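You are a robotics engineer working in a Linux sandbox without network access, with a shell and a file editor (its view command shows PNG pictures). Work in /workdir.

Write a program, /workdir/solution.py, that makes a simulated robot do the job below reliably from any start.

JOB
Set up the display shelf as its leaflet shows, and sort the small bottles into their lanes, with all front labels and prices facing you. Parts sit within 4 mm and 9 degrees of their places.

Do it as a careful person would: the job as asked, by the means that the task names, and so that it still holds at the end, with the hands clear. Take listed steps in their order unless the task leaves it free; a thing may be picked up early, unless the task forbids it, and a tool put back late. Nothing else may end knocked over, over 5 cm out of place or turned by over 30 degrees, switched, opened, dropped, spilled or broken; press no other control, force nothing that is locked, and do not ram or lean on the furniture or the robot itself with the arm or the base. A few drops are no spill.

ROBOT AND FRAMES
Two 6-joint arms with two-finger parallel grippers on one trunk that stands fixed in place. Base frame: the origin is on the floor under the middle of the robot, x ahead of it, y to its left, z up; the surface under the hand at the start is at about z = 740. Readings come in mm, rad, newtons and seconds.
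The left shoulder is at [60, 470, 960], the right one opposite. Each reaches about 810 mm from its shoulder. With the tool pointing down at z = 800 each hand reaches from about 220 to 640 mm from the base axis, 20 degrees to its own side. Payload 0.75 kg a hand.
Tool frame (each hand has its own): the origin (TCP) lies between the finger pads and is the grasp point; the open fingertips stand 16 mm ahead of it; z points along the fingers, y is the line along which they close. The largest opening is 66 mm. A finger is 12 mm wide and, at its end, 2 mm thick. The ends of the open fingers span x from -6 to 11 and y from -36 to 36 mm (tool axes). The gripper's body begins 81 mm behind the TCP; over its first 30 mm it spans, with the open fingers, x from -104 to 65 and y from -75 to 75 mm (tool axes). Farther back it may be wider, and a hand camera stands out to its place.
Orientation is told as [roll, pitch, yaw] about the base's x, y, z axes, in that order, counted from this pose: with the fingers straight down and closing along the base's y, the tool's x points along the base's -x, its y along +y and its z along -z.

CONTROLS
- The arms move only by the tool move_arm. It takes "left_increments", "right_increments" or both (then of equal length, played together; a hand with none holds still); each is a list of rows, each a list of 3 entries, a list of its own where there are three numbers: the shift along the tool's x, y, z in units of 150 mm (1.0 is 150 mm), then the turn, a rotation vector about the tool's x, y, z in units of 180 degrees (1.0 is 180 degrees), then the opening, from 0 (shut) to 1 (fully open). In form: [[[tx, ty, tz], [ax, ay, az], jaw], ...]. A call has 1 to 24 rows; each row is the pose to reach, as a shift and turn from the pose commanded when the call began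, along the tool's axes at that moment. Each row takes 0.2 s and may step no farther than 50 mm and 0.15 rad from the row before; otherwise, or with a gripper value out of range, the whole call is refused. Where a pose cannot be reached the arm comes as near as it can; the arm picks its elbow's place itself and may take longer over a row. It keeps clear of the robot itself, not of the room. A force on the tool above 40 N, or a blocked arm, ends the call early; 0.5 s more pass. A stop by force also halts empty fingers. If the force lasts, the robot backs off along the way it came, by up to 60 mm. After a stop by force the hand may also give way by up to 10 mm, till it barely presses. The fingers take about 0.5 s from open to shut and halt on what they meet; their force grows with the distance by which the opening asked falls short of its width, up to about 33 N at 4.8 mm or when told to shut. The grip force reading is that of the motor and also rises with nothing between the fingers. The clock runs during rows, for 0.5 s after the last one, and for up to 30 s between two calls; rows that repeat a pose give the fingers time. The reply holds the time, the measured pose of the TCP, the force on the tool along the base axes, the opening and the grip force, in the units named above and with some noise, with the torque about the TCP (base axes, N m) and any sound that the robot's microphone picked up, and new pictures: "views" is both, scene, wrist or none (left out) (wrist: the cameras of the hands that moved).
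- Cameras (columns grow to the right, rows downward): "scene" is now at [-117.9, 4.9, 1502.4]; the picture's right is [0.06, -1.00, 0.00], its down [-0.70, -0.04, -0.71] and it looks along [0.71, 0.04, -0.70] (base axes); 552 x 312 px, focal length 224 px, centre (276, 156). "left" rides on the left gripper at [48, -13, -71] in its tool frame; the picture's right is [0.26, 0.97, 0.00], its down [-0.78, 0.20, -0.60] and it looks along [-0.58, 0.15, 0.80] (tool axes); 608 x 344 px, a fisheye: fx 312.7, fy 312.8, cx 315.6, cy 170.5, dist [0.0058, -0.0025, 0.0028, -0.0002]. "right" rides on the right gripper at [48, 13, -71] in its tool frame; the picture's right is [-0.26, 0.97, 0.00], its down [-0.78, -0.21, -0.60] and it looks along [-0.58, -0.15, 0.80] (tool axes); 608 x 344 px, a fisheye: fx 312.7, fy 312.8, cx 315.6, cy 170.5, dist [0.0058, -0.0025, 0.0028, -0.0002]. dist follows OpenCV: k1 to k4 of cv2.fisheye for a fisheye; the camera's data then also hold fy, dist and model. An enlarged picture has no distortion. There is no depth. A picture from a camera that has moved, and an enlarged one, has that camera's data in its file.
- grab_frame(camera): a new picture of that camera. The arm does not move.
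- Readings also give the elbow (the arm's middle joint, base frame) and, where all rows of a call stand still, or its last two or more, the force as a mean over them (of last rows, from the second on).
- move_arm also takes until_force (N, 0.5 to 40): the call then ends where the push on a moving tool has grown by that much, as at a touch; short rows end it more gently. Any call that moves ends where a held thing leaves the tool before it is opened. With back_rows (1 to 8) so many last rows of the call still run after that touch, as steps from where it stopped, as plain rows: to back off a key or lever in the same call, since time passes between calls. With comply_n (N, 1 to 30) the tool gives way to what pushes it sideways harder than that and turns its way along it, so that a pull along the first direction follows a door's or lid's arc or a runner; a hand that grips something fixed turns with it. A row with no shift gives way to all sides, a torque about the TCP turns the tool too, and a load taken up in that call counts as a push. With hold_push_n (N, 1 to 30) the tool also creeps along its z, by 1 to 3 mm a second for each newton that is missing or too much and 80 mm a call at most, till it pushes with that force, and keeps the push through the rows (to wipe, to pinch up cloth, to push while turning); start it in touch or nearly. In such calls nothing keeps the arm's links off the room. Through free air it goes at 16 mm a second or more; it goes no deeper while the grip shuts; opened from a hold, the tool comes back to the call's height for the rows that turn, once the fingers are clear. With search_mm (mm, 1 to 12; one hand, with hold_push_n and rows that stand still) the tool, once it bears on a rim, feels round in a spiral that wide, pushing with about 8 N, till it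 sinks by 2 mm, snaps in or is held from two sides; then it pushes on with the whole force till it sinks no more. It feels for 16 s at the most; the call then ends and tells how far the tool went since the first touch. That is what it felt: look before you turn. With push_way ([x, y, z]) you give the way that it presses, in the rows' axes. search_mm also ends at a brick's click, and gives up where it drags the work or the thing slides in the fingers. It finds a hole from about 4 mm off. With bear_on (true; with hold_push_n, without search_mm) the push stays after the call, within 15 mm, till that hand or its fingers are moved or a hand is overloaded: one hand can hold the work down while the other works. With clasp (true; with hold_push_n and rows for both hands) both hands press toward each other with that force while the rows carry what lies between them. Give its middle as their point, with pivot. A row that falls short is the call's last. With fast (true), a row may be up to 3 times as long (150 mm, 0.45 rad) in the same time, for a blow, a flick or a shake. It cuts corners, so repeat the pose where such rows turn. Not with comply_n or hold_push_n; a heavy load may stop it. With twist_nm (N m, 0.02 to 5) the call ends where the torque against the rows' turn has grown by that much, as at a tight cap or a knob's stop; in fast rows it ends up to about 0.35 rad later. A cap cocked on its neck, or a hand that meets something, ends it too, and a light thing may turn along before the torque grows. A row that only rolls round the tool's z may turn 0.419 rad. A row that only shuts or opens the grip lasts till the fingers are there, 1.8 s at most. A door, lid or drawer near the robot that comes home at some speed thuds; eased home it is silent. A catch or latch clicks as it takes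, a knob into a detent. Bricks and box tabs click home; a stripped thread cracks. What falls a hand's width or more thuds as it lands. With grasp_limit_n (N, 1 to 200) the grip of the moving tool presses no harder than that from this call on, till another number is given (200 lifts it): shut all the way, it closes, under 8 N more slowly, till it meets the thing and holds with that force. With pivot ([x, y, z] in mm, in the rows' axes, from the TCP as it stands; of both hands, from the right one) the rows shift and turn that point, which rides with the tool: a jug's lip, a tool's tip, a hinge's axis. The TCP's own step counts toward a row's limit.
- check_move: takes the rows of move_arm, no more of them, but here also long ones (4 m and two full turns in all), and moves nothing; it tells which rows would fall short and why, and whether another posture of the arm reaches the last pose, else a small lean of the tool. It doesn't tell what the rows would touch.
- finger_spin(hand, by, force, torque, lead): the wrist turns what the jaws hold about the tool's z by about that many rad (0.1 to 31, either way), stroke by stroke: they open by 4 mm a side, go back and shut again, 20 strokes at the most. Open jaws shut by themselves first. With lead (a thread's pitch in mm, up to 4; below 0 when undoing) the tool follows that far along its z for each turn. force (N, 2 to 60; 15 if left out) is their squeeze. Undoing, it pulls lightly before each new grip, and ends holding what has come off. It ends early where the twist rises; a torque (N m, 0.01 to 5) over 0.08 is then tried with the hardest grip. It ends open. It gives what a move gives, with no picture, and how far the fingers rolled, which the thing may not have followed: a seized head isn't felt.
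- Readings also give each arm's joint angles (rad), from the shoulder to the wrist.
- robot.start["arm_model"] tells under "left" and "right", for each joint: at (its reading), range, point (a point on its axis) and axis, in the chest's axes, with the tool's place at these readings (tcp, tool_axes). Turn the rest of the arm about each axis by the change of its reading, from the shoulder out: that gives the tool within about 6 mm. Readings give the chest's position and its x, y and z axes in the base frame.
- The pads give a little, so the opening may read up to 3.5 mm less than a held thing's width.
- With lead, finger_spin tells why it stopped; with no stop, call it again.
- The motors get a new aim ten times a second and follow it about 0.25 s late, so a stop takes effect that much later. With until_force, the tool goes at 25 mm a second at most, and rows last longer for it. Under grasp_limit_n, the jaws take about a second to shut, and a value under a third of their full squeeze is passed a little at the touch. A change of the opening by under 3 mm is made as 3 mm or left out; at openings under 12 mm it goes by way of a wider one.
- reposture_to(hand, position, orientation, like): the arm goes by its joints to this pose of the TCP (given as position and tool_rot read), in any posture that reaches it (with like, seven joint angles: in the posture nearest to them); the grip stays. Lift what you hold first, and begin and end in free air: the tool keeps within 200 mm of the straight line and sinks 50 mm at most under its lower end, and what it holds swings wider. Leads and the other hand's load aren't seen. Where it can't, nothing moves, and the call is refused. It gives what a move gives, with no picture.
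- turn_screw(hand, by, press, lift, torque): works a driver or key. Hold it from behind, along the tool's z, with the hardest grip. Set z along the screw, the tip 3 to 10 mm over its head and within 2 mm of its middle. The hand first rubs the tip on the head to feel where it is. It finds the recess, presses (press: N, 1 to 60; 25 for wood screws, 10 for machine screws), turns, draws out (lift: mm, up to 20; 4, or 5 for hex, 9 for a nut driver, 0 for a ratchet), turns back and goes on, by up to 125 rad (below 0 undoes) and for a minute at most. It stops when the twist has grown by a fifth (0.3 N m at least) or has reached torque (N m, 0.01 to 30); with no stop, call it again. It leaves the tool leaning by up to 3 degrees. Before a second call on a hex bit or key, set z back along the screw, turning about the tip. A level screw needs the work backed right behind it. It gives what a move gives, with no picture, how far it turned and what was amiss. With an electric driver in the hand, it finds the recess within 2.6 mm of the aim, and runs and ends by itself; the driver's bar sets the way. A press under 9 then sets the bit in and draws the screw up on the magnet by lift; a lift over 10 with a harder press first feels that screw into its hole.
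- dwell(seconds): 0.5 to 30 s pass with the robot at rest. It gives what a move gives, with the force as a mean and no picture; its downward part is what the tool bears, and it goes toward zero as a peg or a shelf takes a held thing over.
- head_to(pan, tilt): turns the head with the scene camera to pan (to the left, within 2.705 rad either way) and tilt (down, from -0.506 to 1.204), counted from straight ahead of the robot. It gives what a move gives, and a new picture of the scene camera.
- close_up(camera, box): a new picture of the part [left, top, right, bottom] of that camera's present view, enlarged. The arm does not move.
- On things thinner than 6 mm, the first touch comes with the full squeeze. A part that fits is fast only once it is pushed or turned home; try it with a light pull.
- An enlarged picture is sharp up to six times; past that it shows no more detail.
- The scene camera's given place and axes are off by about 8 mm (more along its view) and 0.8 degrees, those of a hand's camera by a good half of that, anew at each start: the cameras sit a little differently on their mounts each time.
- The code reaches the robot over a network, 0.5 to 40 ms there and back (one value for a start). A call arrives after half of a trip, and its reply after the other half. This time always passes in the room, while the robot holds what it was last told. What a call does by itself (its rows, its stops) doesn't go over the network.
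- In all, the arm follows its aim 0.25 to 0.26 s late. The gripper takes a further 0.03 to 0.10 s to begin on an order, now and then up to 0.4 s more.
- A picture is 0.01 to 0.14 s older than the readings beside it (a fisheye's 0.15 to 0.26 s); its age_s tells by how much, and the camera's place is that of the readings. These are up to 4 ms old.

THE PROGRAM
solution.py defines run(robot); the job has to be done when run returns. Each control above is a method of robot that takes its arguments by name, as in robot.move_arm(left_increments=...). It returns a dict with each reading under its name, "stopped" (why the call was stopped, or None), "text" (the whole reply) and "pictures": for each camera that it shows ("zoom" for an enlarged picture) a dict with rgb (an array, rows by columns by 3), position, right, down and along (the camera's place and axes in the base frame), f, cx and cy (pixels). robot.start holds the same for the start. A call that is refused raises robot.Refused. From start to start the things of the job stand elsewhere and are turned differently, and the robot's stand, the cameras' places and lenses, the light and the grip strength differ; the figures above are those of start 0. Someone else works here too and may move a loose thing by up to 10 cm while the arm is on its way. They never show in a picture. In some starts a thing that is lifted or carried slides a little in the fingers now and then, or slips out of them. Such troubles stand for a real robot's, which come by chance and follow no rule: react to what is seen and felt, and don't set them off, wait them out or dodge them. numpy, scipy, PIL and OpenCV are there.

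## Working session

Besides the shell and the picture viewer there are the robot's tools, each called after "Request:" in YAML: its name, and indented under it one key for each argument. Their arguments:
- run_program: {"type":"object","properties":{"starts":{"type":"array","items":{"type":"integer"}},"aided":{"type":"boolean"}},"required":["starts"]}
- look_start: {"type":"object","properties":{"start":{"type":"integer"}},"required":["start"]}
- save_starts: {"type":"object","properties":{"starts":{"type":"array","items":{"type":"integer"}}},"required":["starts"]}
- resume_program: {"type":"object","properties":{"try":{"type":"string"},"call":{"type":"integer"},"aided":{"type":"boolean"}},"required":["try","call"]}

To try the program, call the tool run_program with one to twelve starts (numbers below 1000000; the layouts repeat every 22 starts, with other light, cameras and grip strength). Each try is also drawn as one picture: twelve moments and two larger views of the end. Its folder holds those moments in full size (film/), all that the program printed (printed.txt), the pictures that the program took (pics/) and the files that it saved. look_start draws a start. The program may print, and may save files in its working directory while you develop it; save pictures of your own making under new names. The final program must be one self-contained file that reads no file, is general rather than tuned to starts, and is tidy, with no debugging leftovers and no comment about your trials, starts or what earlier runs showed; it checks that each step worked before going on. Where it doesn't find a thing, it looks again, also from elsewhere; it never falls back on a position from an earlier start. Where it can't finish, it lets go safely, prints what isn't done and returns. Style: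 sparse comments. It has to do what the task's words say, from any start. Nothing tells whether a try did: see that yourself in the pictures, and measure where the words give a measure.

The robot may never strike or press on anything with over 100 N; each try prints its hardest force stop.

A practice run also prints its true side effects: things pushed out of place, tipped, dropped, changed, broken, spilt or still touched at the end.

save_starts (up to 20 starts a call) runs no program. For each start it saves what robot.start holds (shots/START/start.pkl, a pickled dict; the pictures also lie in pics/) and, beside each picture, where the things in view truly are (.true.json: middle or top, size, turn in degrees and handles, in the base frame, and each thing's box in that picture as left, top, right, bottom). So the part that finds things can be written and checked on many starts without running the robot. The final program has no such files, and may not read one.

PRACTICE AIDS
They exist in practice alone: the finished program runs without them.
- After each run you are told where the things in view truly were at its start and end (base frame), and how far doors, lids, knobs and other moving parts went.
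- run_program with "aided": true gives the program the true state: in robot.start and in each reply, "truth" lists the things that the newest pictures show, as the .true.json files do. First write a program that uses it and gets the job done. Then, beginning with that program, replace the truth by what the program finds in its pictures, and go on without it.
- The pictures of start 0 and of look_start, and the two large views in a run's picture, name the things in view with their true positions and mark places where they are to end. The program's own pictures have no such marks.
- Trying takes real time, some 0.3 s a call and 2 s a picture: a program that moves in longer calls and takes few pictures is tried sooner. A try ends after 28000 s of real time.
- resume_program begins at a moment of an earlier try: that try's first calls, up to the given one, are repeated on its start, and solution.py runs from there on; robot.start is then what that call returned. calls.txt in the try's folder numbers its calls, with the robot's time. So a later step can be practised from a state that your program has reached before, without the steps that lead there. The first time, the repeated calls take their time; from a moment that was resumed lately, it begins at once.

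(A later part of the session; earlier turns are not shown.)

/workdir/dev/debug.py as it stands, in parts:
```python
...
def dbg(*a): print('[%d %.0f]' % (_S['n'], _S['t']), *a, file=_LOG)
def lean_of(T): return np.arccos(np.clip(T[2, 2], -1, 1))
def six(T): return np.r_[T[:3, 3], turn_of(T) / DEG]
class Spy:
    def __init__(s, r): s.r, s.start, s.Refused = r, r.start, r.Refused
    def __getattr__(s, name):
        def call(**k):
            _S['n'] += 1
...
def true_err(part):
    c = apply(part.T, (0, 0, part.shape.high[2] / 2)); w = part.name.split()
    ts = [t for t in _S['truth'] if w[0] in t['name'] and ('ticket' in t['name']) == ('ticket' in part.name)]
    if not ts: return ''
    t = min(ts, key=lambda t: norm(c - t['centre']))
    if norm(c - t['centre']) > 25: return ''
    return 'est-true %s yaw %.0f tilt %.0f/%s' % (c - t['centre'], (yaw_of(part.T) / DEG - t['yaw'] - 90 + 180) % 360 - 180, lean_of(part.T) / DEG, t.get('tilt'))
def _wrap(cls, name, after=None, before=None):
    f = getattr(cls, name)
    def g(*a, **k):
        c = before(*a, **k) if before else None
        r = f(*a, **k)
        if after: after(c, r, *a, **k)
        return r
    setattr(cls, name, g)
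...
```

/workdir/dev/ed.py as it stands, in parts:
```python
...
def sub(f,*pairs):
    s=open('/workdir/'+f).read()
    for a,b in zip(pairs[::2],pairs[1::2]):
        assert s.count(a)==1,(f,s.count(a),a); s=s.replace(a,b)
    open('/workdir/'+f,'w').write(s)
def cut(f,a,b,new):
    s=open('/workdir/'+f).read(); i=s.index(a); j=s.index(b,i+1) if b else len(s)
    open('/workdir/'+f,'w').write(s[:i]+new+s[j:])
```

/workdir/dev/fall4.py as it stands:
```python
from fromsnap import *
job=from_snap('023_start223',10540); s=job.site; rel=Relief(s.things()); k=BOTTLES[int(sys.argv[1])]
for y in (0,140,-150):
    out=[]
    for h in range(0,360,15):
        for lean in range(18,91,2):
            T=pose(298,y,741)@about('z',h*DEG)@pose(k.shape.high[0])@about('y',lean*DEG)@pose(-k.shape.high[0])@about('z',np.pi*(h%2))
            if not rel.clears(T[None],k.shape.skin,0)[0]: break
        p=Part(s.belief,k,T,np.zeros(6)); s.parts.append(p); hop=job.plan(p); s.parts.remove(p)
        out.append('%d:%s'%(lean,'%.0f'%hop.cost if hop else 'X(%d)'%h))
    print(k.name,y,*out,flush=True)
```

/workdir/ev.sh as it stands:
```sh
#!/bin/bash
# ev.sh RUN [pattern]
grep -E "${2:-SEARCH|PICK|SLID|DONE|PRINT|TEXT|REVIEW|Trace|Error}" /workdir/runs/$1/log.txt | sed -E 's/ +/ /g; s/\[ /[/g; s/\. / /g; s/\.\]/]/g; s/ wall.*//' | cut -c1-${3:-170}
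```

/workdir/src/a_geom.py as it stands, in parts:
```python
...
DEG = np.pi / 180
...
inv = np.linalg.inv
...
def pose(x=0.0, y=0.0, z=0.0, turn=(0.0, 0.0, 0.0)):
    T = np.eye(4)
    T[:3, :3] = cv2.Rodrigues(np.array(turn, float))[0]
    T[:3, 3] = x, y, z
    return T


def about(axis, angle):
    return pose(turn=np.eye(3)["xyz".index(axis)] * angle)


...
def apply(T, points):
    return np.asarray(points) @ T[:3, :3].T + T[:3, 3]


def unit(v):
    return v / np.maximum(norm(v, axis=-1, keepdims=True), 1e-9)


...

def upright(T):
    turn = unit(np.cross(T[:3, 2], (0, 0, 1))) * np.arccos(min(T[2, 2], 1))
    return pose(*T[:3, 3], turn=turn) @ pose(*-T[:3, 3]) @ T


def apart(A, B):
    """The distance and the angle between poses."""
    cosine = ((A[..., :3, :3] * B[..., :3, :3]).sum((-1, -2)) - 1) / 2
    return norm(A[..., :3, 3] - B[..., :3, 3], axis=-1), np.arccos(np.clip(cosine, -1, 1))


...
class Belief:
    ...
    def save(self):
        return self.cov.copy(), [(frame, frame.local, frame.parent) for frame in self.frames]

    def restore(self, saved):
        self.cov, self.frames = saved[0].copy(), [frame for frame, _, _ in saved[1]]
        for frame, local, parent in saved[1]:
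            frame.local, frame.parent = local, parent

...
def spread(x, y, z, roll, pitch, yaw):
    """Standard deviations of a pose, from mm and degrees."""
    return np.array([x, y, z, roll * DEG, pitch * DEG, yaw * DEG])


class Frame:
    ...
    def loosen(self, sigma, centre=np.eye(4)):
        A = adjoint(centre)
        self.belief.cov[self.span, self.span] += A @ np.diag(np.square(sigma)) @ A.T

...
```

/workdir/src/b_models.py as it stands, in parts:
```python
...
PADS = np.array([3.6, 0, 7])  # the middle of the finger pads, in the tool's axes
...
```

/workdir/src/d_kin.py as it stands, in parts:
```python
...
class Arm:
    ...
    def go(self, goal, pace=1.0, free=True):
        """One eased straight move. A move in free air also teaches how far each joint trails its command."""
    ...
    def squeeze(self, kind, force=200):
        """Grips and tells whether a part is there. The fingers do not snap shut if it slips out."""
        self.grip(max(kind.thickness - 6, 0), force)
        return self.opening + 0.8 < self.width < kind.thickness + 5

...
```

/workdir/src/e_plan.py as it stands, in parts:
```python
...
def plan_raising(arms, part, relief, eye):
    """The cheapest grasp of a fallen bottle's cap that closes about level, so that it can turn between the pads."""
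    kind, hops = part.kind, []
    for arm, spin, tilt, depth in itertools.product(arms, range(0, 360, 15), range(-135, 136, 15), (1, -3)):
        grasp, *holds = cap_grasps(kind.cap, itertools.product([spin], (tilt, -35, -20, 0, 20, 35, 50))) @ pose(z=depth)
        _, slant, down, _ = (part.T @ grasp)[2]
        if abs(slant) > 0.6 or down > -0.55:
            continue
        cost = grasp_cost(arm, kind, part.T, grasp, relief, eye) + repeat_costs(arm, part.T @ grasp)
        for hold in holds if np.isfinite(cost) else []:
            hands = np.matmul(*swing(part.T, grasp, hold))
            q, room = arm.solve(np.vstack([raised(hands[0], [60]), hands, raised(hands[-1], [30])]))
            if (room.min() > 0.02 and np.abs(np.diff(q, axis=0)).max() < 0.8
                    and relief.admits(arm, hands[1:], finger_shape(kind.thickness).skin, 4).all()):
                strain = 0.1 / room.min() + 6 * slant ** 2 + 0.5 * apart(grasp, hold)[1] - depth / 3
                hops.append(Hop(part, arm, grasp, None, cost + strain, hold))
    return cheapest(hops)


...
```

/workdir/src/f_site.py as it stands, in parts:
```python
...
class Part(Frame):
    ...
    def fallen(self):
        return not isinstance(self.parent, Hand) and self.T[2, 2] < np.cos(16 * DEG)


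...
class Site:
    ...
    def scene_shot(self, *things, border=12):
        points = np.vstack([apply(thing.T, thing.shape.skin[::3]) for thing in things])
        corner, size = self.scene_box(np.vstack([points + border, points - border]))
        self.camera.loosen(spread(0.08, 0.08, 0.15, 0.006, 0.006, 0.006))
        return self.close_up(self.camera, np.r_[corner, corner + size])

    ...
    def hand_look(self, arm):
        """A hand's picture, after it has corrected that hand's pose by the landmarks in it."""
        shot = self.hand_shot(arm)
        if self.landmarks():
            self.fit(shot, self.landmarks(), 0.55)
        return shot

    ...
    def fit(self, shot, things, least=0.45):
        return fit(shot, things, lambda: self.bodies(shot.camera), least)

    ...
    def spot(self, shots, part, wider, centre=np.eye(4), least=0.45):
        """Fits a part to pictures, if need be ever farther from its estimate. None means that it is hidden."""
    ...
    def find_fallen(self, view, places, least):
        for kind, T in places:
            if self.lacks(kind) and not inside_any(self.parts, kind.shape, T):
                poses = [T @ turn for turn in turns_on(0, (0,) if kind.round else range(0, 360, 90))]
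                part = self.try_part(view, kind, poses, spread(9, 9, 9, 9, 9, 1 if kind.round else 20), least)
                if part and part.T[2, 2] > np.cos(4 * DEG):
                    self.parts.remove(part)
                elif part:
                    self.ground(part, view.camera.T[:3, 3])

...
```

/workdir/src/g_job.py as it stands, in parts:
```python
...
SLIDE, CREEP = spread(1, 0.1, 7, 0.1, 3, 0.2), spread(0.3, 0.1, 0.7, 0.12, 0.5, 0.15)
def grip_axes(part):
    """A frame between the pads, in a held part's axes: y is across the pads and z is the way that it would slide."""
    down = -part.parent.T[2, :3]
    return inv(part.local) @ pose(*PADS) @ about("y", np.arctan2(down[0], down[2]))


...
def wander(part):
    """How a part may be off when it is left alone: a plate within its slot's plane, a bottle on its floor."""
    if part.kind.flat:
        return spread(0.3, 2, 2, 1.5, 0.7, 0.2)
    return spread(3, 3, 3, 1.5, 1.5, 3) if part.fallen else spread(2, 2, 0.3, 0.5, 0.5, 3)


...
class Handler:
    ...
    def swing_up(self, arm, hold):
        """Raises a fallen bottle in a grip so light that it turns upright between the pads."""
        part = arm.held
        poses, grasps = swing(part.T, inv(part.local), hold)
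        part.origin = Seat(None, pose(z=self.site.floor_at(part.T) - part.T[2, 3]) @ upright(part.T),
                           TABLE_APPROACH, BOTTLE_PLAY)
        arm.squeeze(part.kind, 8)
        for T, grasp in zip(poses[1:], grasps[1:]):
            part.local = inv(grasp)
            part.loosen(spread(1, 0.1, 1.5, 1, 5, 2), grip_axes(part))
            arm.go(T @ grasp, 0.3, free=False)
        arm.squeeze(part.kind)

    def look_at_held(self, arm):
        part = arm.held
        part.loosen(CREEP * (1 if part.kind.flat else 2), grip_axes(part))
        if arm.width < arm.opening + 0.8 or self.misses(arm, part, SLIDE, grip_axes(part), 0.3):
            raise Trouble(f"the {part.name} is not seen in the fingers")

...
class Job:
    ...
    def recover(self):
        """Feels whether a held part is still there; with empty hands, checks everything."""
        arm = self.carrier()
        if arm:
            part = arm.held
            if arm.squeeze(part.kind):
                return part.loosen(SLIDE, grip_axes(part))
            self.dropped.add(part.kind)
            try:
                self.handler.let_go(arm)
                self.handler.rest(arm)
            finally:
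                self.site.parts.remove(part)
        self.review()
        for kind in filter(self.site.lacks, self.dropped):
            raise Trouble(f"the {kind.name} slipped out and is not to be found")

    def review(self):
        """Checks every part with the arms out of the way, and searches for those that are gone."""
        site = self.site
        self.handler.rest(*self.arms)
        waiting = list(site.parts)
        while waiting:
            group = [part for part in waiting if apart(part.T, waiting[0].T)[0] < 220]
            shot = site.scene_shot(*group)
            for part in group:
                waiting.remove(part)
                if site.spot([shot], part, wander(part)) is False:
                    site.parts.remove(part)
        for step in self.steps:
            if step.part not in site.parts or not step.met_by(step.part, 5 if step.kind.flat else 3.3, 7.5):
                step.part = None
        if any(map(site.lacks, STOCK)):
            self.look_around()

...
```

```bash
cd /workdir/dev; cat ed.py; python3 - <<'EOF'
from ed import *
cut('g_job.py','        arm.squeeze(part.kind, 8)\n','    def look_at_held','''        forces = [3, 5, 8]
        arm.squeeze(part.kind, forces.pop())
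        for T, grasp in zip(poses[1:], grasps[1:]):
            arm.go(T @ grasp, 0.3, free=False)
            self.find_swung(arm)
            while forces and lean_of(part.T) > lean_of(T) + 14 * DEG:
                arm.squeeze(part.kind, forces.pop())
                self.find_swung(arm)
        arm.squeeze(part.kind)

    def find_swung(self, arm):
        """Finds how far a held part has turned between the pads."""
        site, part = self.site, arm.held
        shots, axes = [site.scene_shot(part, border=40), site.hand_look(arm)], grip_axes(part)
        part.loosen(SLIDE if part.kind.flat else spread(1, 0.1, 2, 1, 7, 2), axes)
        before = site.belief.save()
        outcomes = [(0.8, before)]
        for angle in np.arange(-45, 46, 15) * DEG:
            part.local = part.local @ axes @ about("y", angle) @ inv(axes)
            share = sum(site.fit(shot, [part], 0.5) or 0 for shot in shots)
            outcomes.append((share - 0.15 * abs(angle), site.belief.save()))
            site.belief.restore(before)
        site.belief.restore(max(outcomes, key=lambda outcome: outcome[0])[1])

''')
sub('g_job.py','return part.loosen(SLIDE, grip_axes(part))','return self.handler.find_swung(arm)')
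sub('g_job.py','if site.spot([shot], part, wander(part)) is False:','if part.fallen or site.spot([shot], part, wander(part)) is False:')
sub('e_plan.py','0.5 * apart(grasp, hold)[1]','2 * apart(grasp, hold)[1]')
sub('a_geom.py','''def upright(T):
    turn = unit(np.cross(T[:3, 2], (0, 0, 1))) * np.arccos(min(T[2, 2], 1))
    return pose(*T[:3, 3], turn=turn) @''','''def lean_of(T):
    return np.arccos(np.clip(T[2, 2], -1, 1))


def upright(T):
    return pose(*T[:3, 3], turn=unit(np.cross(T[:3, 2], (0, 0, 1))) * lean_of(T)) @''')
sub('f_site.py','self.T[2, 2] < np.cos(16 * DEG)','lean_of(self.T) > 16 * DEG')
sub('f_site.py','part.T[2, 2] > np.cos(4 * DEG)','lean_of(part.T) < 4 * DEG')
EOF
cd ..; sed -n '/def swing_up/,/def look_at_held/p' src/g_job.py; sed -n '/^class Belief/,/^class Shape/p' src/a_geom.py; cat dev/debug.py | head -80
```

```text
import sys
def sub(f,*pairs):
    s=open('/workdir/'+f).read()
    for a,b in zip(pairs[::2],pairs[1::2]):
        assert s.count(a)==1,(f,s.count(a),a); s=s.replace(a,b)
    open('/workdir/'+f,'w').write(s)
def cut(f,a,b,new):
    s=open('/workdir/'+f).read(); i=s.index(a); j=s.index(b,i+1) if b else len(s)
    open('/workdir/'+f,'w').write(s[:i]+new+s[j:])
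    def swing_up(self, arm, hold):
        """Raises a fallen bottle in a grip so light that it turns upright between the pads."""
        part = arm.held
        poses, grasps = swing(part.T, inv(part.local), hold)
        part.origin = Seat(None, pose(z=self.site.floor_at(part.T) - part.T[2, 3]) @ upright(part.T),
                           TABLE_APPROACH, BOTTLE_PLAY)
        arm.squeeze(part.kind, 8)
        for T, grasp in zip(poses[1:], grasps[1:]):
            part.local = inv(grasp)
            part.loosen(spread(1, 0.1, 1.5, 1, 5, 2), grip_axes(part))
            arm.go(T @ grasp, 0.3, free=False)
        arm.squeeze(part.kind)

    def look_at_held(self, arm):
class Belief:
    """An error-state Kalman filter over a tree of frames."""

    def __init__(self):
        self.cov = np.zeros((0, 0))
        self.frames = []

    def add(self, frame, sigma):
        first = len(self.cov)
        self.cov = np.pad(self.cov, (0, len(sigma)))
        self.cov[first:, first:] = np.diag(np.square(sigma))
        self.frames.append(frame)
        return slice(first, len(self.cov))

    def save(self):
        return self.cov.copy(), [(frame, frame.local, frame.parent) for frame in self.frames]

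    def restore(self, saved):
        self.cov, self.frames = saved[0].copy(), [frame for frame, _, _ in saved[1]]
        for frame, local, parent in saved[1]:
            frame.local, frame.parent = local, parent

    def shift(self, step):
        for frame in self.frames:
            frame.nudge(step[frame.span])

    def basis(self, rows):
        """The state's directions, of unit prior variance, that these rows can tell apart."""
        cross = self.cov @ rows.T
        values, vectors = np.linalg.eigh(rows @ cross)
        keep = values > 1e-6
        return cross @ vectors[:, keep] / np.sqrt(values[keep])

    def observe(self, rows, misses, sigma):
        cross = self.cov @ rows.T
        gain = cross @ inv(rows @ cross + np.diag(np.square(sigma)))
        self.cov -= gain @ cross.T
        self.cov = (self.cov + self.cov.T) / 2
        self.shift(gain @ misses)


def spread(x, y, z, roll, pitch, yaw):
    """Standard deviations of a pose, from mm and degrees."""
    return np.array([x, y, z, roll * DEG, pitch * DEG, yaw * DEG])


class Frame:
    """An uncertain pose, relative to a parent frame or to the room."""

    def __init__(self, belief, local, sigma, parent=None, shape=None, name=""):
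        self.belief, self.local, self.parent, self.shape, self.name = belief, local, parent, shape, name
        self.span = belief.add(self, sigma)

    @property
    def T(self):
        return self.local if self.parent is None else self.parent.T @ self.local

    def jacobian(self):
        J = np.zeros((6, len(self.belief.cov))) if self.parent is None else self.parent.jacobian()
        J[:, self.span] += adjoint(self.T)
        return J

    def nudge(self, step):
        self.local = self.local @ twist(step)

    def loosen(self, sigma, centre=np.eye(4)):
        A = adjoint(centre)
        self.belief.cov[self.span, self.span] += A @ np.diag(np.square(sigma)) @ A.T

    def reset(self, local, sigma, parent=None):
        self.local, self.parent = local, parent
        self.belief.cov[self.span] = self.belief.cov[:, self.span] = 0
        self.loosen(sigma)

    def spin(self, angle):
        A, cov = adjoint(about("z", -angle)), self.belief.cov
        self.local = self.local @ about("z", angle)
        cov[self.span] = A @ cov[self.span]
        cov[:, self.span] = cov[:, self.span] @ A.T

    def rows_against(self, other):
        """How this frame's pose, relative to another and in its own axes, follows from the state."""
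        return adjoint(inv(self.T)) @ (self.jacobian() - (0 if other is None else other.jacobian()))

    def pin(self, other, local, sigma):
        """Takes in that this frame stands at a pose relative to another, as a slot or a floor makes it."""
        miss = inv(self.T) @ (local if other is None else other.T @ local)
        self.belief.observe(self.rows_against(other), np.r_[miss[:3, 3], turn_of(miss)], sigma)


# ---------------------------------------------------------------- solids

class Shape:


# ================================================================ dev only
import pickle, traceback, os, sys
np.set_printoptions(suppress=True, precision=1, linewidth=200)
_LOG = open('log.txt', 'w', buffering=1); _S = dict(n=0, t=0., truth=[], shots=0, site=None, t0=time.time())
os.makedirs('snap', exist_ok=True)
def dbg(*a): print('[%d %.0f]' % (_S['n'], _S['t']), *a, file=_LOG)
def lean_of(T): return np.arccos(np.clip(T[2, 2], -1, 1))
def six(T): return np.r_[T[:3, 3], turn_of(T) / DEG]
class Spy:
    def __init__(s, r): s.r, s.start, s.Refused = r, r.start, r.Refused
    def __getattr__(s, name):
        def call(**k):
            _S['n'] += 1
            r = getattr(s.r, name)(**k); _S['t'] = r.get('time', _S['t']); _S['last'] = r
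            if r.get('truth'): _S['truth'] = r['truth']
            if r.get('stopped') or any(w in r['text'] for w in ('reach', 'sound', 'thud', 'heard')): dbg('TEXT', r['stopped'], [l for l in r['text'].split('\n') if not l.startswith(('left_', 'right_', 'chest', 'head', 'time'))])
            return r
        return call
def true_err(part):
    c = apply(part.T, (0, 0, part.shape.high[2] / 2)); w = part.name.split()
    ts = [t for t in _S['truth'] if w[0] in t['name'] and ('ticket' in t['name']) == ('ticket' in part.name)]
    if not ts: return ''
    t = min(ts, key=lambda t: norm(c - t['centre']))
    if norm(c - t['centre']) > 25: return ''
    return 'est-true %s yaw %.0f tilt %.0f/%s' % (c - t['centre'], (yaw_of(part.T) / DEG - t['yaw'] - 90 + 180) % 360 - 180, lean_of(part.T) / DEG, t.get('tilt'))
def _wrap(cls, name, after=None, before=None):
    f = getattr(cls, name)
    def g(*a, **k):
        c = before(*a, **k) if before else None
        r = f(*a, **k)
        if after: after(c, r, *a, **k)
        return r
    setattr(cls, name, g)
def _snap(shot):
    s = _S['site']
    if s is None or not hasattr(shot, 'id'): return
    fr = list(s.fixtures.values()) + s.parts
    pickle.dump(dict(f=shot.f, centre=shot.centre, cam=shot.camera.T, name=shot.camera.name, things=[(t.name, t.T) for t in fr], truth=_S['truth'], q={a.side: (a.hand.q, a.way, a.camera.local, a.shoulder) for a in s.arms},
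        arms=[(a.side, a.hand.T, a.width, [T for _, T in a.bodies()], fr.index(a.held) if a.held in fr else None) for a in s.arms]), open('snap/%d.pkl' % shot.id, 'wb'))
def _shot(c, shot, site, *a, **k):
    _S['site'] = site; shot.id = _S['n'] if shot.size[0] < 700 else 10000 + _S['n']
    cv2.imwrite('snap/%d.png' % shot.id, shot.rgb[..., ::-1].astype(np.uint8)); _snap(shot)
_wrap(Site, 'close_up', _shot); _wrap(Site, 'overview', _shot)
_fit = fit
def fit(shot, things, bodies, least, keep=True):
    A = inv(shot.camera.T) @ things[0].T; C = shot.camera.T; t = time.process_time()
    r = _fit(shot, things, bodies, least)
    d = six(inv(A) @ inv(shot.camera.T) @ things[0].T) if len(things) == 1 else six(inv(C) @ shot.camera.T)
    if keep:
        dbg('   fit', shot.camera.name, things[0].name if len(things) == 1 else '%d things' % len(things), r and round(r, 2), *(['FAIL'] if r is None or r < least else [d]), true_err(things[0]) if isinstance(things[0], Part) else '', '%.1fs' % (time.process_time() - t))
        _snap(shot)
    return r
def _go(c, r, arm, goal, pace=1., free=True, **k):
    dbg('      go', arm.side, goal[:3, 3].round(), 'err', arm.hand.T[:3, 3] - goal[:3, 3], turn_of(arm.hand.T @ inv(goal)) / DEG, 'w', arm.width, '' if free else 'F%s' % _S['last'].get(arm.side + '_force'))
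_wrap(Arm, 'go', _go)
_wrap(Arm, 'grip', lambda c, r, arm, o, *a, **k: dbg('   grip', arm.side, o, arm.width, _S['last'].get(arm.side + '_finger_force'), 'shift', six(inv(c) @ arm.hand.T)), lambda arm, *a, **k: arm.hand.T)
_wrap(Handler, 'pick', None, lambda job, arm, part, grasp, hold: dbg('PICK' + ' FALLEN' * bool(part.fallen), arm.side, part.name, six(part.T).round(), 'tool z', (part.T @ grasp)[:3, 2].round(2).tolist(), 'x', (part.T @ grasp)[:3, 0].round(2).tolist(), 'at', grasp[:3, 3].round(), 'room %.2f' % arm.solve((part.T @ grasp)[None])[1][0]))
_wrap(Handler, 'carry', None, lambda job, arm, seat: dbg('CARRY', arm.side, arm.held.name, six(seat.T).round()))
_wrap(Handler, 'put', None, lambda job, arm, seat: dbg('  put'))
_wrap(Handler, 'look_at_held', lambda L, r, job, arm: (apart(L, arm.held.local)[0] > 4 or apart(L, arm.held.local)[1] > .05) and dbg('SLID', six(inv(L) @ arm.held.local)), lambda job, arm: arm.held.local)
_wrap(Handler, 'release', lambda p, r, job, arm, seat: dbg('DONE', p.name, six(inv(seat.T) @ p.T), true_err(p), 'wall %.0f cpu %.0f' % (time.time() - _S['t0'], time.process_time())),
      lambda job, arm, seat: dbg('   release', foot_error(arm.held, seat).ravel(), six(inv(seat.T) @ arm.held.T)[3:]) or arm.held)
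_wrap(Job, 'plan', lambda t, h, job, part, *a: dbg('  plan', part.name, h and round(h.cost, 1), '%.1fs' % (time.process_time() - t)), lambda *a: time.process_time())
_wrap(Site, 'read_label', lambda y, r, s, shot, p: dbg('   label %.0f doubt %.0f' % ((yaw_of(p.T) - y) / DEG, p.doubt / DEG)), lambda s, shot, p: yaw_of(p.T))
_wrap(Site, 'search', lambda c, r, s, v, *a: dbg('SEARCH', v.id, r, len(s.fixtures), {k.name for k in STOCK if s.lacks(k)}, s.order))
def _rev(c, r, job):
    dbg('REVIEW', ' '.join('%s' % (s.part and '%.1f/%.0f' % min((apart(s.part.T @ pose(z=s.part.shape.high[2] / 2), e.T @ pose(z=s.part.shape.high[2] / 2))[0].round(1), apart(s.part.T, e.T)[1] / DEG) for e in both_ways(s.kind, [s.seat]))) for s in job.steps), 'shelf', six(job.site.fixtures['shelf'].T))
_wrap(Job, 'review', _rev)
_print = print
def print(*a, **k):
    if 'file' not in k: dbg('PRINT', *a)
    if 'file' in k or not str(a[0]).startswith('Trouble'): _print(*(str(x)[:2000 if k else 150] for x in a), **k)
_run = run
def run(robot):
    try: _run(Spy(robot))
    except Exception: dbg(traceback.format_exc()); _print(traceback.format_exc()[-400:])Traceback (most recent call last):
  File "<stdin>", line 2, in <module>
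  File "/workdir/dev/ed.py", line 8, in cut
    s=open('/workdir/'+f).read(); i=s.index(a); j=s.index(b,i+1) if b else len(s)
      ~~~~^^^^^^^^^^^^^^^
FileNotFoundError: [Errno 2] No such file or directory: '/workdir/g_job.py'
```

```bash
cd /workdir/dev; grep -c find_swung ../src/g_job.py; python3 - <<'EOF'
from ed import *
cut('src/g_job.py','        arm.squeeze(part.kind, 8)\n','    def look_at_held','''        forces = [3, 5, 8]
        arm.squeeze(part.kind, forces.pop())
        for T, grasp in zip(poses[1:], grasps[1:]):
            arm.go(T @ grasp, 0.3, free=False)
            self.find_swung(arm)
            while forces and lean_of(part.T) > lean_of(T) + 14 * DEG:
                arm.squeeze(part.kind, forces.pop())
                self.find_swung(arm)
        arm.squeeze(part.kind)

    def find_swung(self, arm):
        """Finds how far a held part has turned between the pads."""
        site, part = self.site, arm.held
        shots, axes = [site.scene_shot(part, border=40), site.hand_look(arm)], grip_axes(part)
        part.loosen(SLIDE if part.kind.flat else spread(1, 0.1, 2, 1, 7, 2), axes)
        before = site.belief.save()
        outcomes = [(0.8, before)]
        for angle in np.arange(-45, 46, 15) * DEG:
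            part.local = part.local @ axes @ about("y", angle) @ inv(axes)
            share = sum(site.fit(shot, [part], 0.5) or 0 for shot in shots)
            outcomes.append((share - 0.15 * abs(angle), site.belief.save()))
            site.belief.restore(before)
        site.belief.restore(max(outcomes, key=lambda outcome: outcome[0])[1])

''')
sub('src/g_job.py','return part.loosen(SLIDE, grip_axes(part))','return self.handler.find_swung(arm)')
sub('src/g_job.py','if site.spot([shot], part, wander(part)) is False:','if part.fallen or site.spot([shot], part, wander(part)) is False:')
sub('src/e_plan.py','0.5 * apart(grasp, hold)[1]','2 * apart(grasp, hold)[1]')
sub('src/a_geom.py','''def upright(T):
    turn = unit(np.cross(T[:3, 2], (0, 0, 1))) * np.arccos(min(T[2, 2], 1))
    return pose(*T[:3, 3], turn=turn) @''','''def lean_of(T):
    return np.arccos(np.clip(T[2, 2], -1, 1))


def upright(T):
    return pose(*T[:3, 3], turn=unit(np.cross(T[:3, 2], (0, 0, 1))) * lean_of(T)) @''')
sub('src/f_site.py','self.T[2, 2] < np.cos(16 * DEG)','lean_of(self.T) > 16 * DEG')
sub('src/f_site.py','part.T[2, 2] > np.cos(4 * DEG)','lean_of(part.T) < 4 * DEG')
sub('dev/debug.py',"_wrap(Job, 'plan',","_wrap(Handler, 'find_swung', lambda L, r, h, arm: dbg('SWUNG', six(inv(L) @ arm.held.local), 'lean %.0f' % (lean_of(arm.held.T) / DEG), 'pads', apply(inv(arm.held.local), PADS), true_err(arm.held)), lambda h, arm: arm.held.local)\n_wrap(Job, 'plan',")
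EOF
cd ..; ./build.sh dev/debug.py dev/topple.py; cd dev; timeout 500 python3 fall4.py 0
```

```text
0
2188 solution.py
toilet cleaner 0 50:2 50:2 54:2 58:2 90:X(60) 90:5 90:4 90:5 90:X(120) 64:6 54:4 54:X(165) 52:7 52:6 56:4 64:X(225) 90:X(240) 90:5 90:4 90:5 70:4 66:3 54:2 50:2
toilet cleaner 140 54:2 70:2 66:2 64:1 64:2 70:2 90:3 90:4 90:X(120) 64:4 54:4 54:X(165) 52:5 52:5 56:3 64:X(225) 90:9 90:3 90:3 90:4 68:3 66:3 54:2 54:2
toilet cleaner -150 52:2 52:2 54:2 58:2 74:6 90:6 90:2 90:3 90:X(120) 64:3 54:4 54:X(165) 52:5 52:5 56:4 64:X(225) 90:X(240) 90:4 88:5 80:2 78:2 82:2 54:2 52:2
```

Request:
run_program:
  starts: [0,10,1,5]
  aided: true

```text
start 0: the program ran to its end; ended at 274 s after 179 calls; force stops 0; side effects: none; picture: runs/028_start0/film.png
truly, at the start (base frame, mm): lane divider middle [298.0, 275.0, 775.0], turned -107.0 degrees; lane divider middle [330.0, 265.0, 775.0], turned -107.0 degrees; lane divider middle [363.0, 255.0, 775.0], turned -107.0 degrees; front guard middle [679.0, 77.0, 768.0], turned -88.0 degrees; toilet cleaner ticket middle [436.0, -293.0, 771.0], turned -96.0 degrees; bathroom cleaner ticket middle [399.0, -193.0, 771.0], turned -96.0 degrees; bleach ticket middle [389.0, -288.0, 771.0], turned -96.0 degrees; floor cleaner ticket middle [447.0, -198.0, 771.0], turned -96.0 degrees; small bleach bottle middle [573.0, 516.0, 837.0], turned 53.0 degrees; small toilet cleaner bottle middle [577.0, 429.0, 829.0], turned -79.0 degrees; small floor cleaner bottle middle [582.0, 340.0, 829.0], turned 85.0 degrees; small bathroom cleaner bottle middle [651.0, 520.0, 829.0], turned -101.0 degrees; small toilet cleaner bottle middle [656.0, 431.0, 829.0], turned 108.0 degrees; small bleach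 bottle middle [660.0, 344.0, 837.0], turned -157.0 degrees; small bathroom cleaner bottle middle [567.0, -182.0, 829.0], turned 95.0 degrees; small floor cleaner bottle middle [565.0, -270.0, 829.0], turned -101.0 degrees
truly, at the end (base frame, mm): lane divider middle [298.0, 275.0, 775.0], turned -107.0 degrees; lane divider middle [330.0, 265.0, 775.0], turned -107.0 degrees; lane divider middle [363.0, 255.0, 775.0], turned -107.0 degrees; front guard middle [679.0, 77.0, 768.0], turned -88.0 degrees; toilet cleaner ticket middle [436.0, -293.0, 771.0], turned -96.0 degrees; bathroom cleaner ticket middle [399.0, -193.0, 771.0], turned -96.0 degrees; bleach ticket middle [389.0, -288.0, 771.0], turned -96.0 degrees; floor cleaner ticket middle [447.0, -198.0, 771.0], turned -96.0 degrees; small bleach bottle middle [573.0, 516.0, 837.0], turned 53.0 degrees; small toilet cleaner bottle middle [217.0, 150.0, 760.0], turned -141.0 degrees; small floor cleaner bottle middle [582.0, 340.0, 829.0], turned 85.0 degrees; small bathroom cleaner bottle middle [651.0, 520.0, 829.0], turned -101.0 degrees; small toilet cleaner bottle middle [656.0, 431.0, 829.0], turned 108.0 degrees; small bleach bottle middle [660.0, 344.0, 837.0], turned -157.0 degrees; small bathroom cleaner bottle middle [567.0, -182.0, 829.0], turned 95.0 degrees; small floor cleaner bottle middle [565.0, -270.0, 829.0], turned -101.0 degrees
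Stopped: the toilet cleaner does not get in the back of lane 1.
Not done: the toilet cleaner in the back of lane 1, the bathroom cleaner in the back of lane 2, the bleach in the back of lane 3, the floor cleaner in

start 10: the program ran to its end; ended at 943 s after 720 calls; force stops 0; side effects: none; picture: runs/028_start10/film.png
truly, at the start (base frame, mm): lane divider middle [283.0, 365.0, 775.0], turned -71.0 degrees; lane divider middle [315.0, 376.0, 775.0], turned -71.0 degrees; lane divider middle [347.0, 386.0, 775.0], turned -71.0 degrees; front guard middle [638.0, 66.0, 768.0], turned -88.0 degrees; toilet cleaner ticket middle [329.0, -249.0, 771.0], turned -91.0 degrees; bathroom cleaner ticket middle [283.0, -152.0, 771.0], turned -91.0 degrees; bleach ticket middle [281.0, -248.0, 771.0], turned -91.0 degrees; floor cleaner ticket middle [331.0, -153.0, 771.0], turned -91.0 degrees; small bleach bottle middle [518.0, 481.0, 837.0], turned 51.0 degrees; small toilet cleaner bottle middle [519.0, 394.0, 829.0], turned -81.0 degrees; small floor cleaner bottle middle [521.0, 304.0, 829.0], turned 83.0 degrees; small bathroom cleaner bottle middle [596.0, 482.0, 829.0], turned -103.0 degrees; small toilet cleaner bottle middle [598.0, 393.0, 829.0], turned 106.0 degrees; small bleach bottle middle [599.0, 306.0, 837.0], turned -159.0 degrees; small bathroom cleaner bottle middle [539.0, -194.0, 829.0], turned 94.0 degrees; small floor cleaner bottle middle [536.0, -282.0, 829.0], turned -102.0 degrees
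truly, at the end (base frame, mm): lane divider middle [283.0, 365.0, 775.0], turned -71.0 degrees; lane divider middle [315.0, 376.0, 775.0], turned -71.0 degrees; lane divider middle [347.0, 386.0, 775.0], turned -71.0 degrees; front guard middle [638.0, 66.0, 768.0], turned -88.0 degrees; toilet cleaner ticket middle [329.0, -252.0, 771.0], turned -91.0 degrees; bathroom cleaner ticket middle [282.0, -155.0, 771.0], turned -91.0 degrees; bleach ticket middle [281.0, -251.0, 771.0], turned -91.0 degrees; floor cleaner ticket middle [330.0, -156.0, 771.0], turned -91.0 degrees; small bleach bottle middle [542.0, 25.0, 849.0], turned -88.0 degrees; small toilet cleaner bottle middle [542.0, 181.0, 841.0], turned -87.0 degrees; small floor cleaner bottle middle [521.0, 304.0, 829.0], turned 83.0 degrees; small bathroom cleaner bottle middle [542.0, 103.0, 841.0], turned -90.0 degrees; small toilet cleaner bottle middle [598.0, 393.0, 829.0], turned 106.0 degrees; small bleach bottle middle [599.0, 306.0, 837.0], turned -159.0 degrees; small bathroom cleaner bottle middle [539.0, -194.0, 829.0], turned 94.0 degrees; small floor cleaner bottle middle [274.0, -78.0, 760.0], turned -91.0 degrees
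 = f(*a, **k)
  File "solution.py", line 1985, in do
    return self.bring(step)
           ~~~~~~~~~~^^^^^^
  File "solution.py", line 2115, in g
    c = before(*a, **k) if before else None
        ~~~~~~^^^^^^^^^
  File "solution.py", line 2184, in _cap
    if _S['n'] > 700 and not PLATES: raise RuntimeError('cap')
                                     ^^^^^^^^^^^^^^^^^^^^^^^^^
RuntimeError: cap

start 1: the program ran to its end; ended at 580 s after 426 calls; force stops 0; side effects: none; picture: runs/028_start1/film.png
truly, at the start (base frame, mm): lane divider middle [266.0, 258.0, 775.0], turned -91.0 degrees; lane divider middle [300.0, 258.0, 775.0], turned -91.0 degrees; lane divider middle [334.0, 257.0, 775.0], turned -91.0 degrees; front guard middle [644.0, 61.0, 768.0], turned -94.0 degrees; toilet cleaner ticket middle [410.0, -286.0, 771.0], turned -104.0 degrees; bathroom cleaner ticket middle [386.0, -181.0, 771.0], turned -104.0 degrees; bleach ticket middle [363.0, -274.0, 771.0], turned -104.0 degrees; floor cleaner ticket middle [433.0, -192.0, 771.0], turned -104.0 degrees; small bleach bottle middle [524.0, 525.0, 837.0], turned 49.0 degrees; small toilet cleaner bottle middle [523.0, 438.0, 829.0], turned -83.0 degrees; small floor cleaner bottle middle [523.0, 349.0, 829.0], turned 81.0 degrees; small bathroom cleaner bottle middle [602.0, 524.0, 829.0], turned -105.0 degrees; small toilet cleaner bottle middle [602.0, 435.0, 829.0], turned 104.0 degrees; small bleach bottle middle [601.0, 348.0, 837.0], turned -161.0 degrees; small bathroom cleaner bottle middle [547.0, -195.0, 829.0], turned 97.0 degrees; small floor cleaner bottle middle [548.0, -283.0, 829.0], turned -99.0 degrees
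truly, at the end (base frame, mm): lane divider middle [267.0, 258.0, 775.0], turned -91.0 degrees; lane divider middle [301.0, 258.0, 775.0], turned -91.0 degrees; lane divider middle [335.0, 257.0, 775.0], turned -91.0 degrees; front guard middle [644.0, 61.0, 768.0], turned -94.0 degrees; toilet cleaner ticket middle [410.0, -286.0, 771.0], turned -104.0 degrees; bathroom cleaner ticket middle [386.0, -181.0, 771.0], turned -104.0 degrees; bleach ticket middle [363.0, -274.0, 771.0], turned -104.0 degrees; floor cleaner ticket middle [433.0, -192.0, 771.0], turned -104.0 degrees; small bleach bottle middle [525.0, 524.0, 837.0], turned 49.0 degrees; small toilet cleaner bottle middle [543.0, 182.0, 841.0], turned -88.0 degrees; small floor cleaner bottle middle [523.0, 348.0, 829.0], turned 81.0 degrees; small bathroom cleaner bottle middle [242.0, -60.0, 759.0], turned 140.0 degrees; small toilet cleaner bottle middle [602.0, 435.0, 829.0], turned 104.0 degrees; small bleach bottle middle [601.0, 348.0, 837.0], turned -161.0 degrees; small bathroom cleaner bottle middle [547.0, -195.0, 829.0], turned 97.0 degrees; small floor cleaner bottle middle [548.0, -283.0, 829.0], turned -99.0 degrees
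Stopped: the bathroom cleaner does not get in the back of lane 2.
Not done: the bathroom cleaner in the back of lane 2, the bleach in the back of lane 3, the floor cleaner in the back of lane 4.

start 5: the program ran to its end; ended at 488 s after 357 calls; force stops 0; side effects: none; picture: runs/028_start5/film.png
truly, at the start (base frame, mm): lane divider middle [262.0, 341.0, 775.0], turned -87.0 degrees; lane divider middle [296.0, 342.0, 775.0], turned -87.0 degrees; lane divider middle [330.0, 344.0, 775.0], turned -87.0 degrees; front guard middle [643.0, 139.0, 768.0], turned -95.0 degrees; toilet cleaner ticket middle [396.0, -203.0, 771.0], turned -57.0 degrees; bathroom cleaner ticket middle [304.0, -148.0, 771.0], turned -57.0 degrees; bleach ticket middle [356.0, -229.0, 771.0], turned -57.0 degrees; floor cleaner ticket middle [345.0, -122.0, 771.0], turned -57.0 degrees; small bleach bottle middle [542.0, 573.0, 837.0], turned 42.0 degrees; small toilet cleaner bottle middle [529.0, 487.0, 829.0], turned -90.0 degrees; small floor cleaner bottle middle [517.0, 399.0, 829.0], turned 74.0 degrees; small bathroom cleaner bottle middle [619.0, 562.0, 829.0], turned -112.0 degrees; small toilet cleaner bottle middle [607.0, 474.0, 829.0], turned 97.0 degrees; small bleach bottle middle [594.0, 388.0, 837.0], turned -168.0 degrees; small bathroom cleaner bottle middle [527.0, -129.0, 829.0], turned 98.0 degrees; small floor cleaner bottle middle [530.0, -217.0, 829.0], turned -98.0 degrees
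truly, at the end (base frame, mm): lane divider middle [262.0, 341.0, 775.0], turned -87.0 degrees; lane divider middle [296.0, 342.0, 775.0], turned -87.0 degrees; lane divider middle [330.0, 344.0, 775.0], turned -87.0 degrees; front guard middle [643.0, 139.0, 768.0], turned -95.0 degrees; toilet cleaner ticket middle [396.0, -203.0, 771.0], turned -57.0 degrees; bathroom cleaner ticket middle [304.0, -148.0, 771.0], turned -57.0 degrees; bleach ticket middle [356.0, -229.0, 771.0], turned -57.0 degrees; floor cleaner ticket middle [345.0, -122.0, 771.0], turned -57.0 degrees; small bleach bottle middle [542.0, 573.0, 837.0], turned 42.0 degrees; small toilet cleaner bottle middle [542.0, 232.0, 841.0], turned -86.0 degrees; small floor cleaner bottle middle [517.0, 399.0, 829.0], turned 74.0 degrees; small bathroom cleaner bottle middle [264.0, 118.0, 759.0], turned 125.0 degrees; small toilet cleaner bottle middle [607.0, 474.0, 829.0], turned 97.0 degrees; small bleach bottle middle [594.0, 388.0, 837.0], turned -168.0 degrees; small bathroom cleaner bottle middle [527.0, -129.0, 829.0], turned 98.0 degrees; small floor cleaner bottle middle [530.0, -217.0, 829.0], turned -98.0 degrees
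Stopped: the bathroom cleaner does not get in the back of lane 2.
Not done: the bathroom cleaner in the back of lane 2, the bleach in the back of lane 3, the floor cleaner in the back of lane 4.
```

```bash
cd /workdir; rm -rf runs/028*/pics; for s in 0 1; do echo "== $s"; ./ev.sh 028_start$s "FALLEN|PRINT|SEARCH|TEXT|SWUNG" 150 | sed 's/cleaner//; s/tool z/z/' | tail -30; done
```

```text
== 0
[45 13] SEARCH 10011 True 8 set() [0 1 2 3]
[105 139] PRINT Tr TIP toilet  [291 97 772]
[109 148] PRINT Trouble: tipped.
[125 161] SEARCH 10124 True 8 set() [0 1 2 3]
[125 161] PRINT Trouble: no toilet  can be brought in the back of lane 1.
[134 161] SEARCH 10133 True 8 set() [0 1 2 3]
[134 161] PRINT Trouble: no toilet  can be brought in the back of lane 1.
[143 161] SEARCH 10142 True 8 set() [0 1 2 3]
[143 161] PRINT Trouble: no toilet  can be brought in the back of lane 1.
[152 161] SEARCH 10151 True 8 set() [0 1 2 3]
[152 161] PRINT Trouble: no toilet  can be brought in the back of lane 1.
[161 161] SEARCH 10160 True 8 set() [0 1 2 3]
[161 161] PRINT Trouble: no toilet  can be brought in the back of lane 1.
[170 161] SEARCH 10169 True 8 set() [0 1 2 3]
[170 161] PRINT Trouble: no toilet  can be brought in the back of lane 1.
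[179 161] SEARCH 10178 True 8 set() [0 1 2 3]
[179 161] PRINT Trouble: no toilet  can be brought in the back of lane 1.
[179 161] PRINT Stopped: the toilet  does not get in the back of lane 1.
[179 161] PRINT Not done: the toilet  in the back of lane 1, the bathroom cleaner in the back of lane 2, the bleach in the back of lane 3, the 
== 1
[205 261] SWUNG [-33.4 -11 4.9 -4.8 13.1 -3.2] lean 21 pads [-1.2 8.5 140.1] est-true [6 2.9 -0.4] yaw 2 tilt 21/21
[208 265] SWUNG [-8.6 -2.7 0.6 -1.1 3.3 -2 ] lean 13 pads [-1 8.7 139.9] est-true [5.4 3.3 -1.1] yaw 1 tilt 13/14
[302 377] PRINT Tr TIP bathroom  [292 2 769]
[306 385] PRINT Trouble: tipped.
[322 398] SEARCH 10321 True 8 set() [0 1 2 3]
[322 398] PICK FALLEN left bathroom  [287 -1 772 -70 -75 -72] z [-0.18, -0.06, -0.98] x [0.01, 1.0, -0.06] at [6 2 154] room 0.49
[333 428] SWUNG [-74.6 -13.1 21 -5.3 31.8 1.5] lean 61 pads [-10.6 -2.1 155.3] est-true [5.1 3 1 ] yaw -2 tilt 61/61
[336 432] SWUNG [-81.3 -19.5 18.3 -8.2 32.8 -1.2] lean 26 pads [-15.4 -3.4 154.3] est-true [4.9 2.5 0.2] yaw 0 tilt 26/26
[339 436] SWUNG [-5.4 -1.6 -0.7 -0.7 2.1 0.5] lean 23 pads [-15.6 -3.5 154.5] est-true [5.4 3.2 -0.5] yaw 0 tilt 23/23
[342 440] SWUNG [-0.5 -0.5 -0.1 -0.2 0.2 0.7] lean 21 pads [-15.8 -3.5 154.5] est-true [6 3.2 -0.1] yaw 1 tilt 21/22
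[345 442] SWUNG [-0.1 -0 0.1 -0 0 0.2] lean 21 pads [-15.8 -3.4 154.5] est-true [6 2.9 -0.8] yaw 1 tilt 21/22
[346 444] TEXT stopped in row 1 (left hand): the held thing left the tool; the commanded pose is now the measured one ["left joints allow a turn about
[347 445] PRINT Trouble: the left arm stopped: stopped in row 1 (left hand): the held thing left the tool; the commanded pose is now the measured one.
[362 455] SEARCH 10361 True 8 set() [0 1 2 3]
[362 455] PICK FALLEN right bathroom  [296 -0 756 69 27 -127] z [0.47, 0.51, -0.73] x [-0.73, -0.25, -0.64] at [-5 1 163] room 0.25
[367 481] TEXT None ["right hand out of reach, approached as far as the arm can: row 7 (row 7: the arm would meet the robot's body; short by 5.0 mm an
[368 482] PRINT Trouble: the right arm stopped: out of reach.
[381 489] SEARCH 10380 True 8 set() [0 1 2 3]
[381 489] PICK FALLEN right bathroom  [295 1 758 69 28 -126] z [0.04, 0.32, -0.95] x [-0.86, -0.47, -0.2] at [-7 2 160] room 0.32
[385 510] PRINT Trouble: the bathroom  is not where it was.
[396 516] SEARCH 10395 True 8 set() [0 1 2 3]
[396 516] PRINT Trouble: no bathroom  can be brought in the back of lane 2.
[406 516] SEARCH 10405 True 8 set() [0 1 2 3]
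[406 516] PRINT Trouble: no bathroom  can be brought in the back of lane 2.
[416 516] SEARCH 10415 True 8 set() [0 1 2 3]
[416 516] PRINT Trouble: no bathroom  can be brought in the back of lane 2.
[426 516] SEARCH 10425 True 8 set() [0 1 2 3]
[426 516] PRINT Trouble: no bathroom  can be brought in the back of lane 2.
[426 516] PRINT Stopped: the bathroom  does not get in the back of lane 2.
[426 516] PRINT Not done: the bathroom  in the back of lane 2, the bleach in the back of lane 3, the floor cleaner in the back of lane 4.
```

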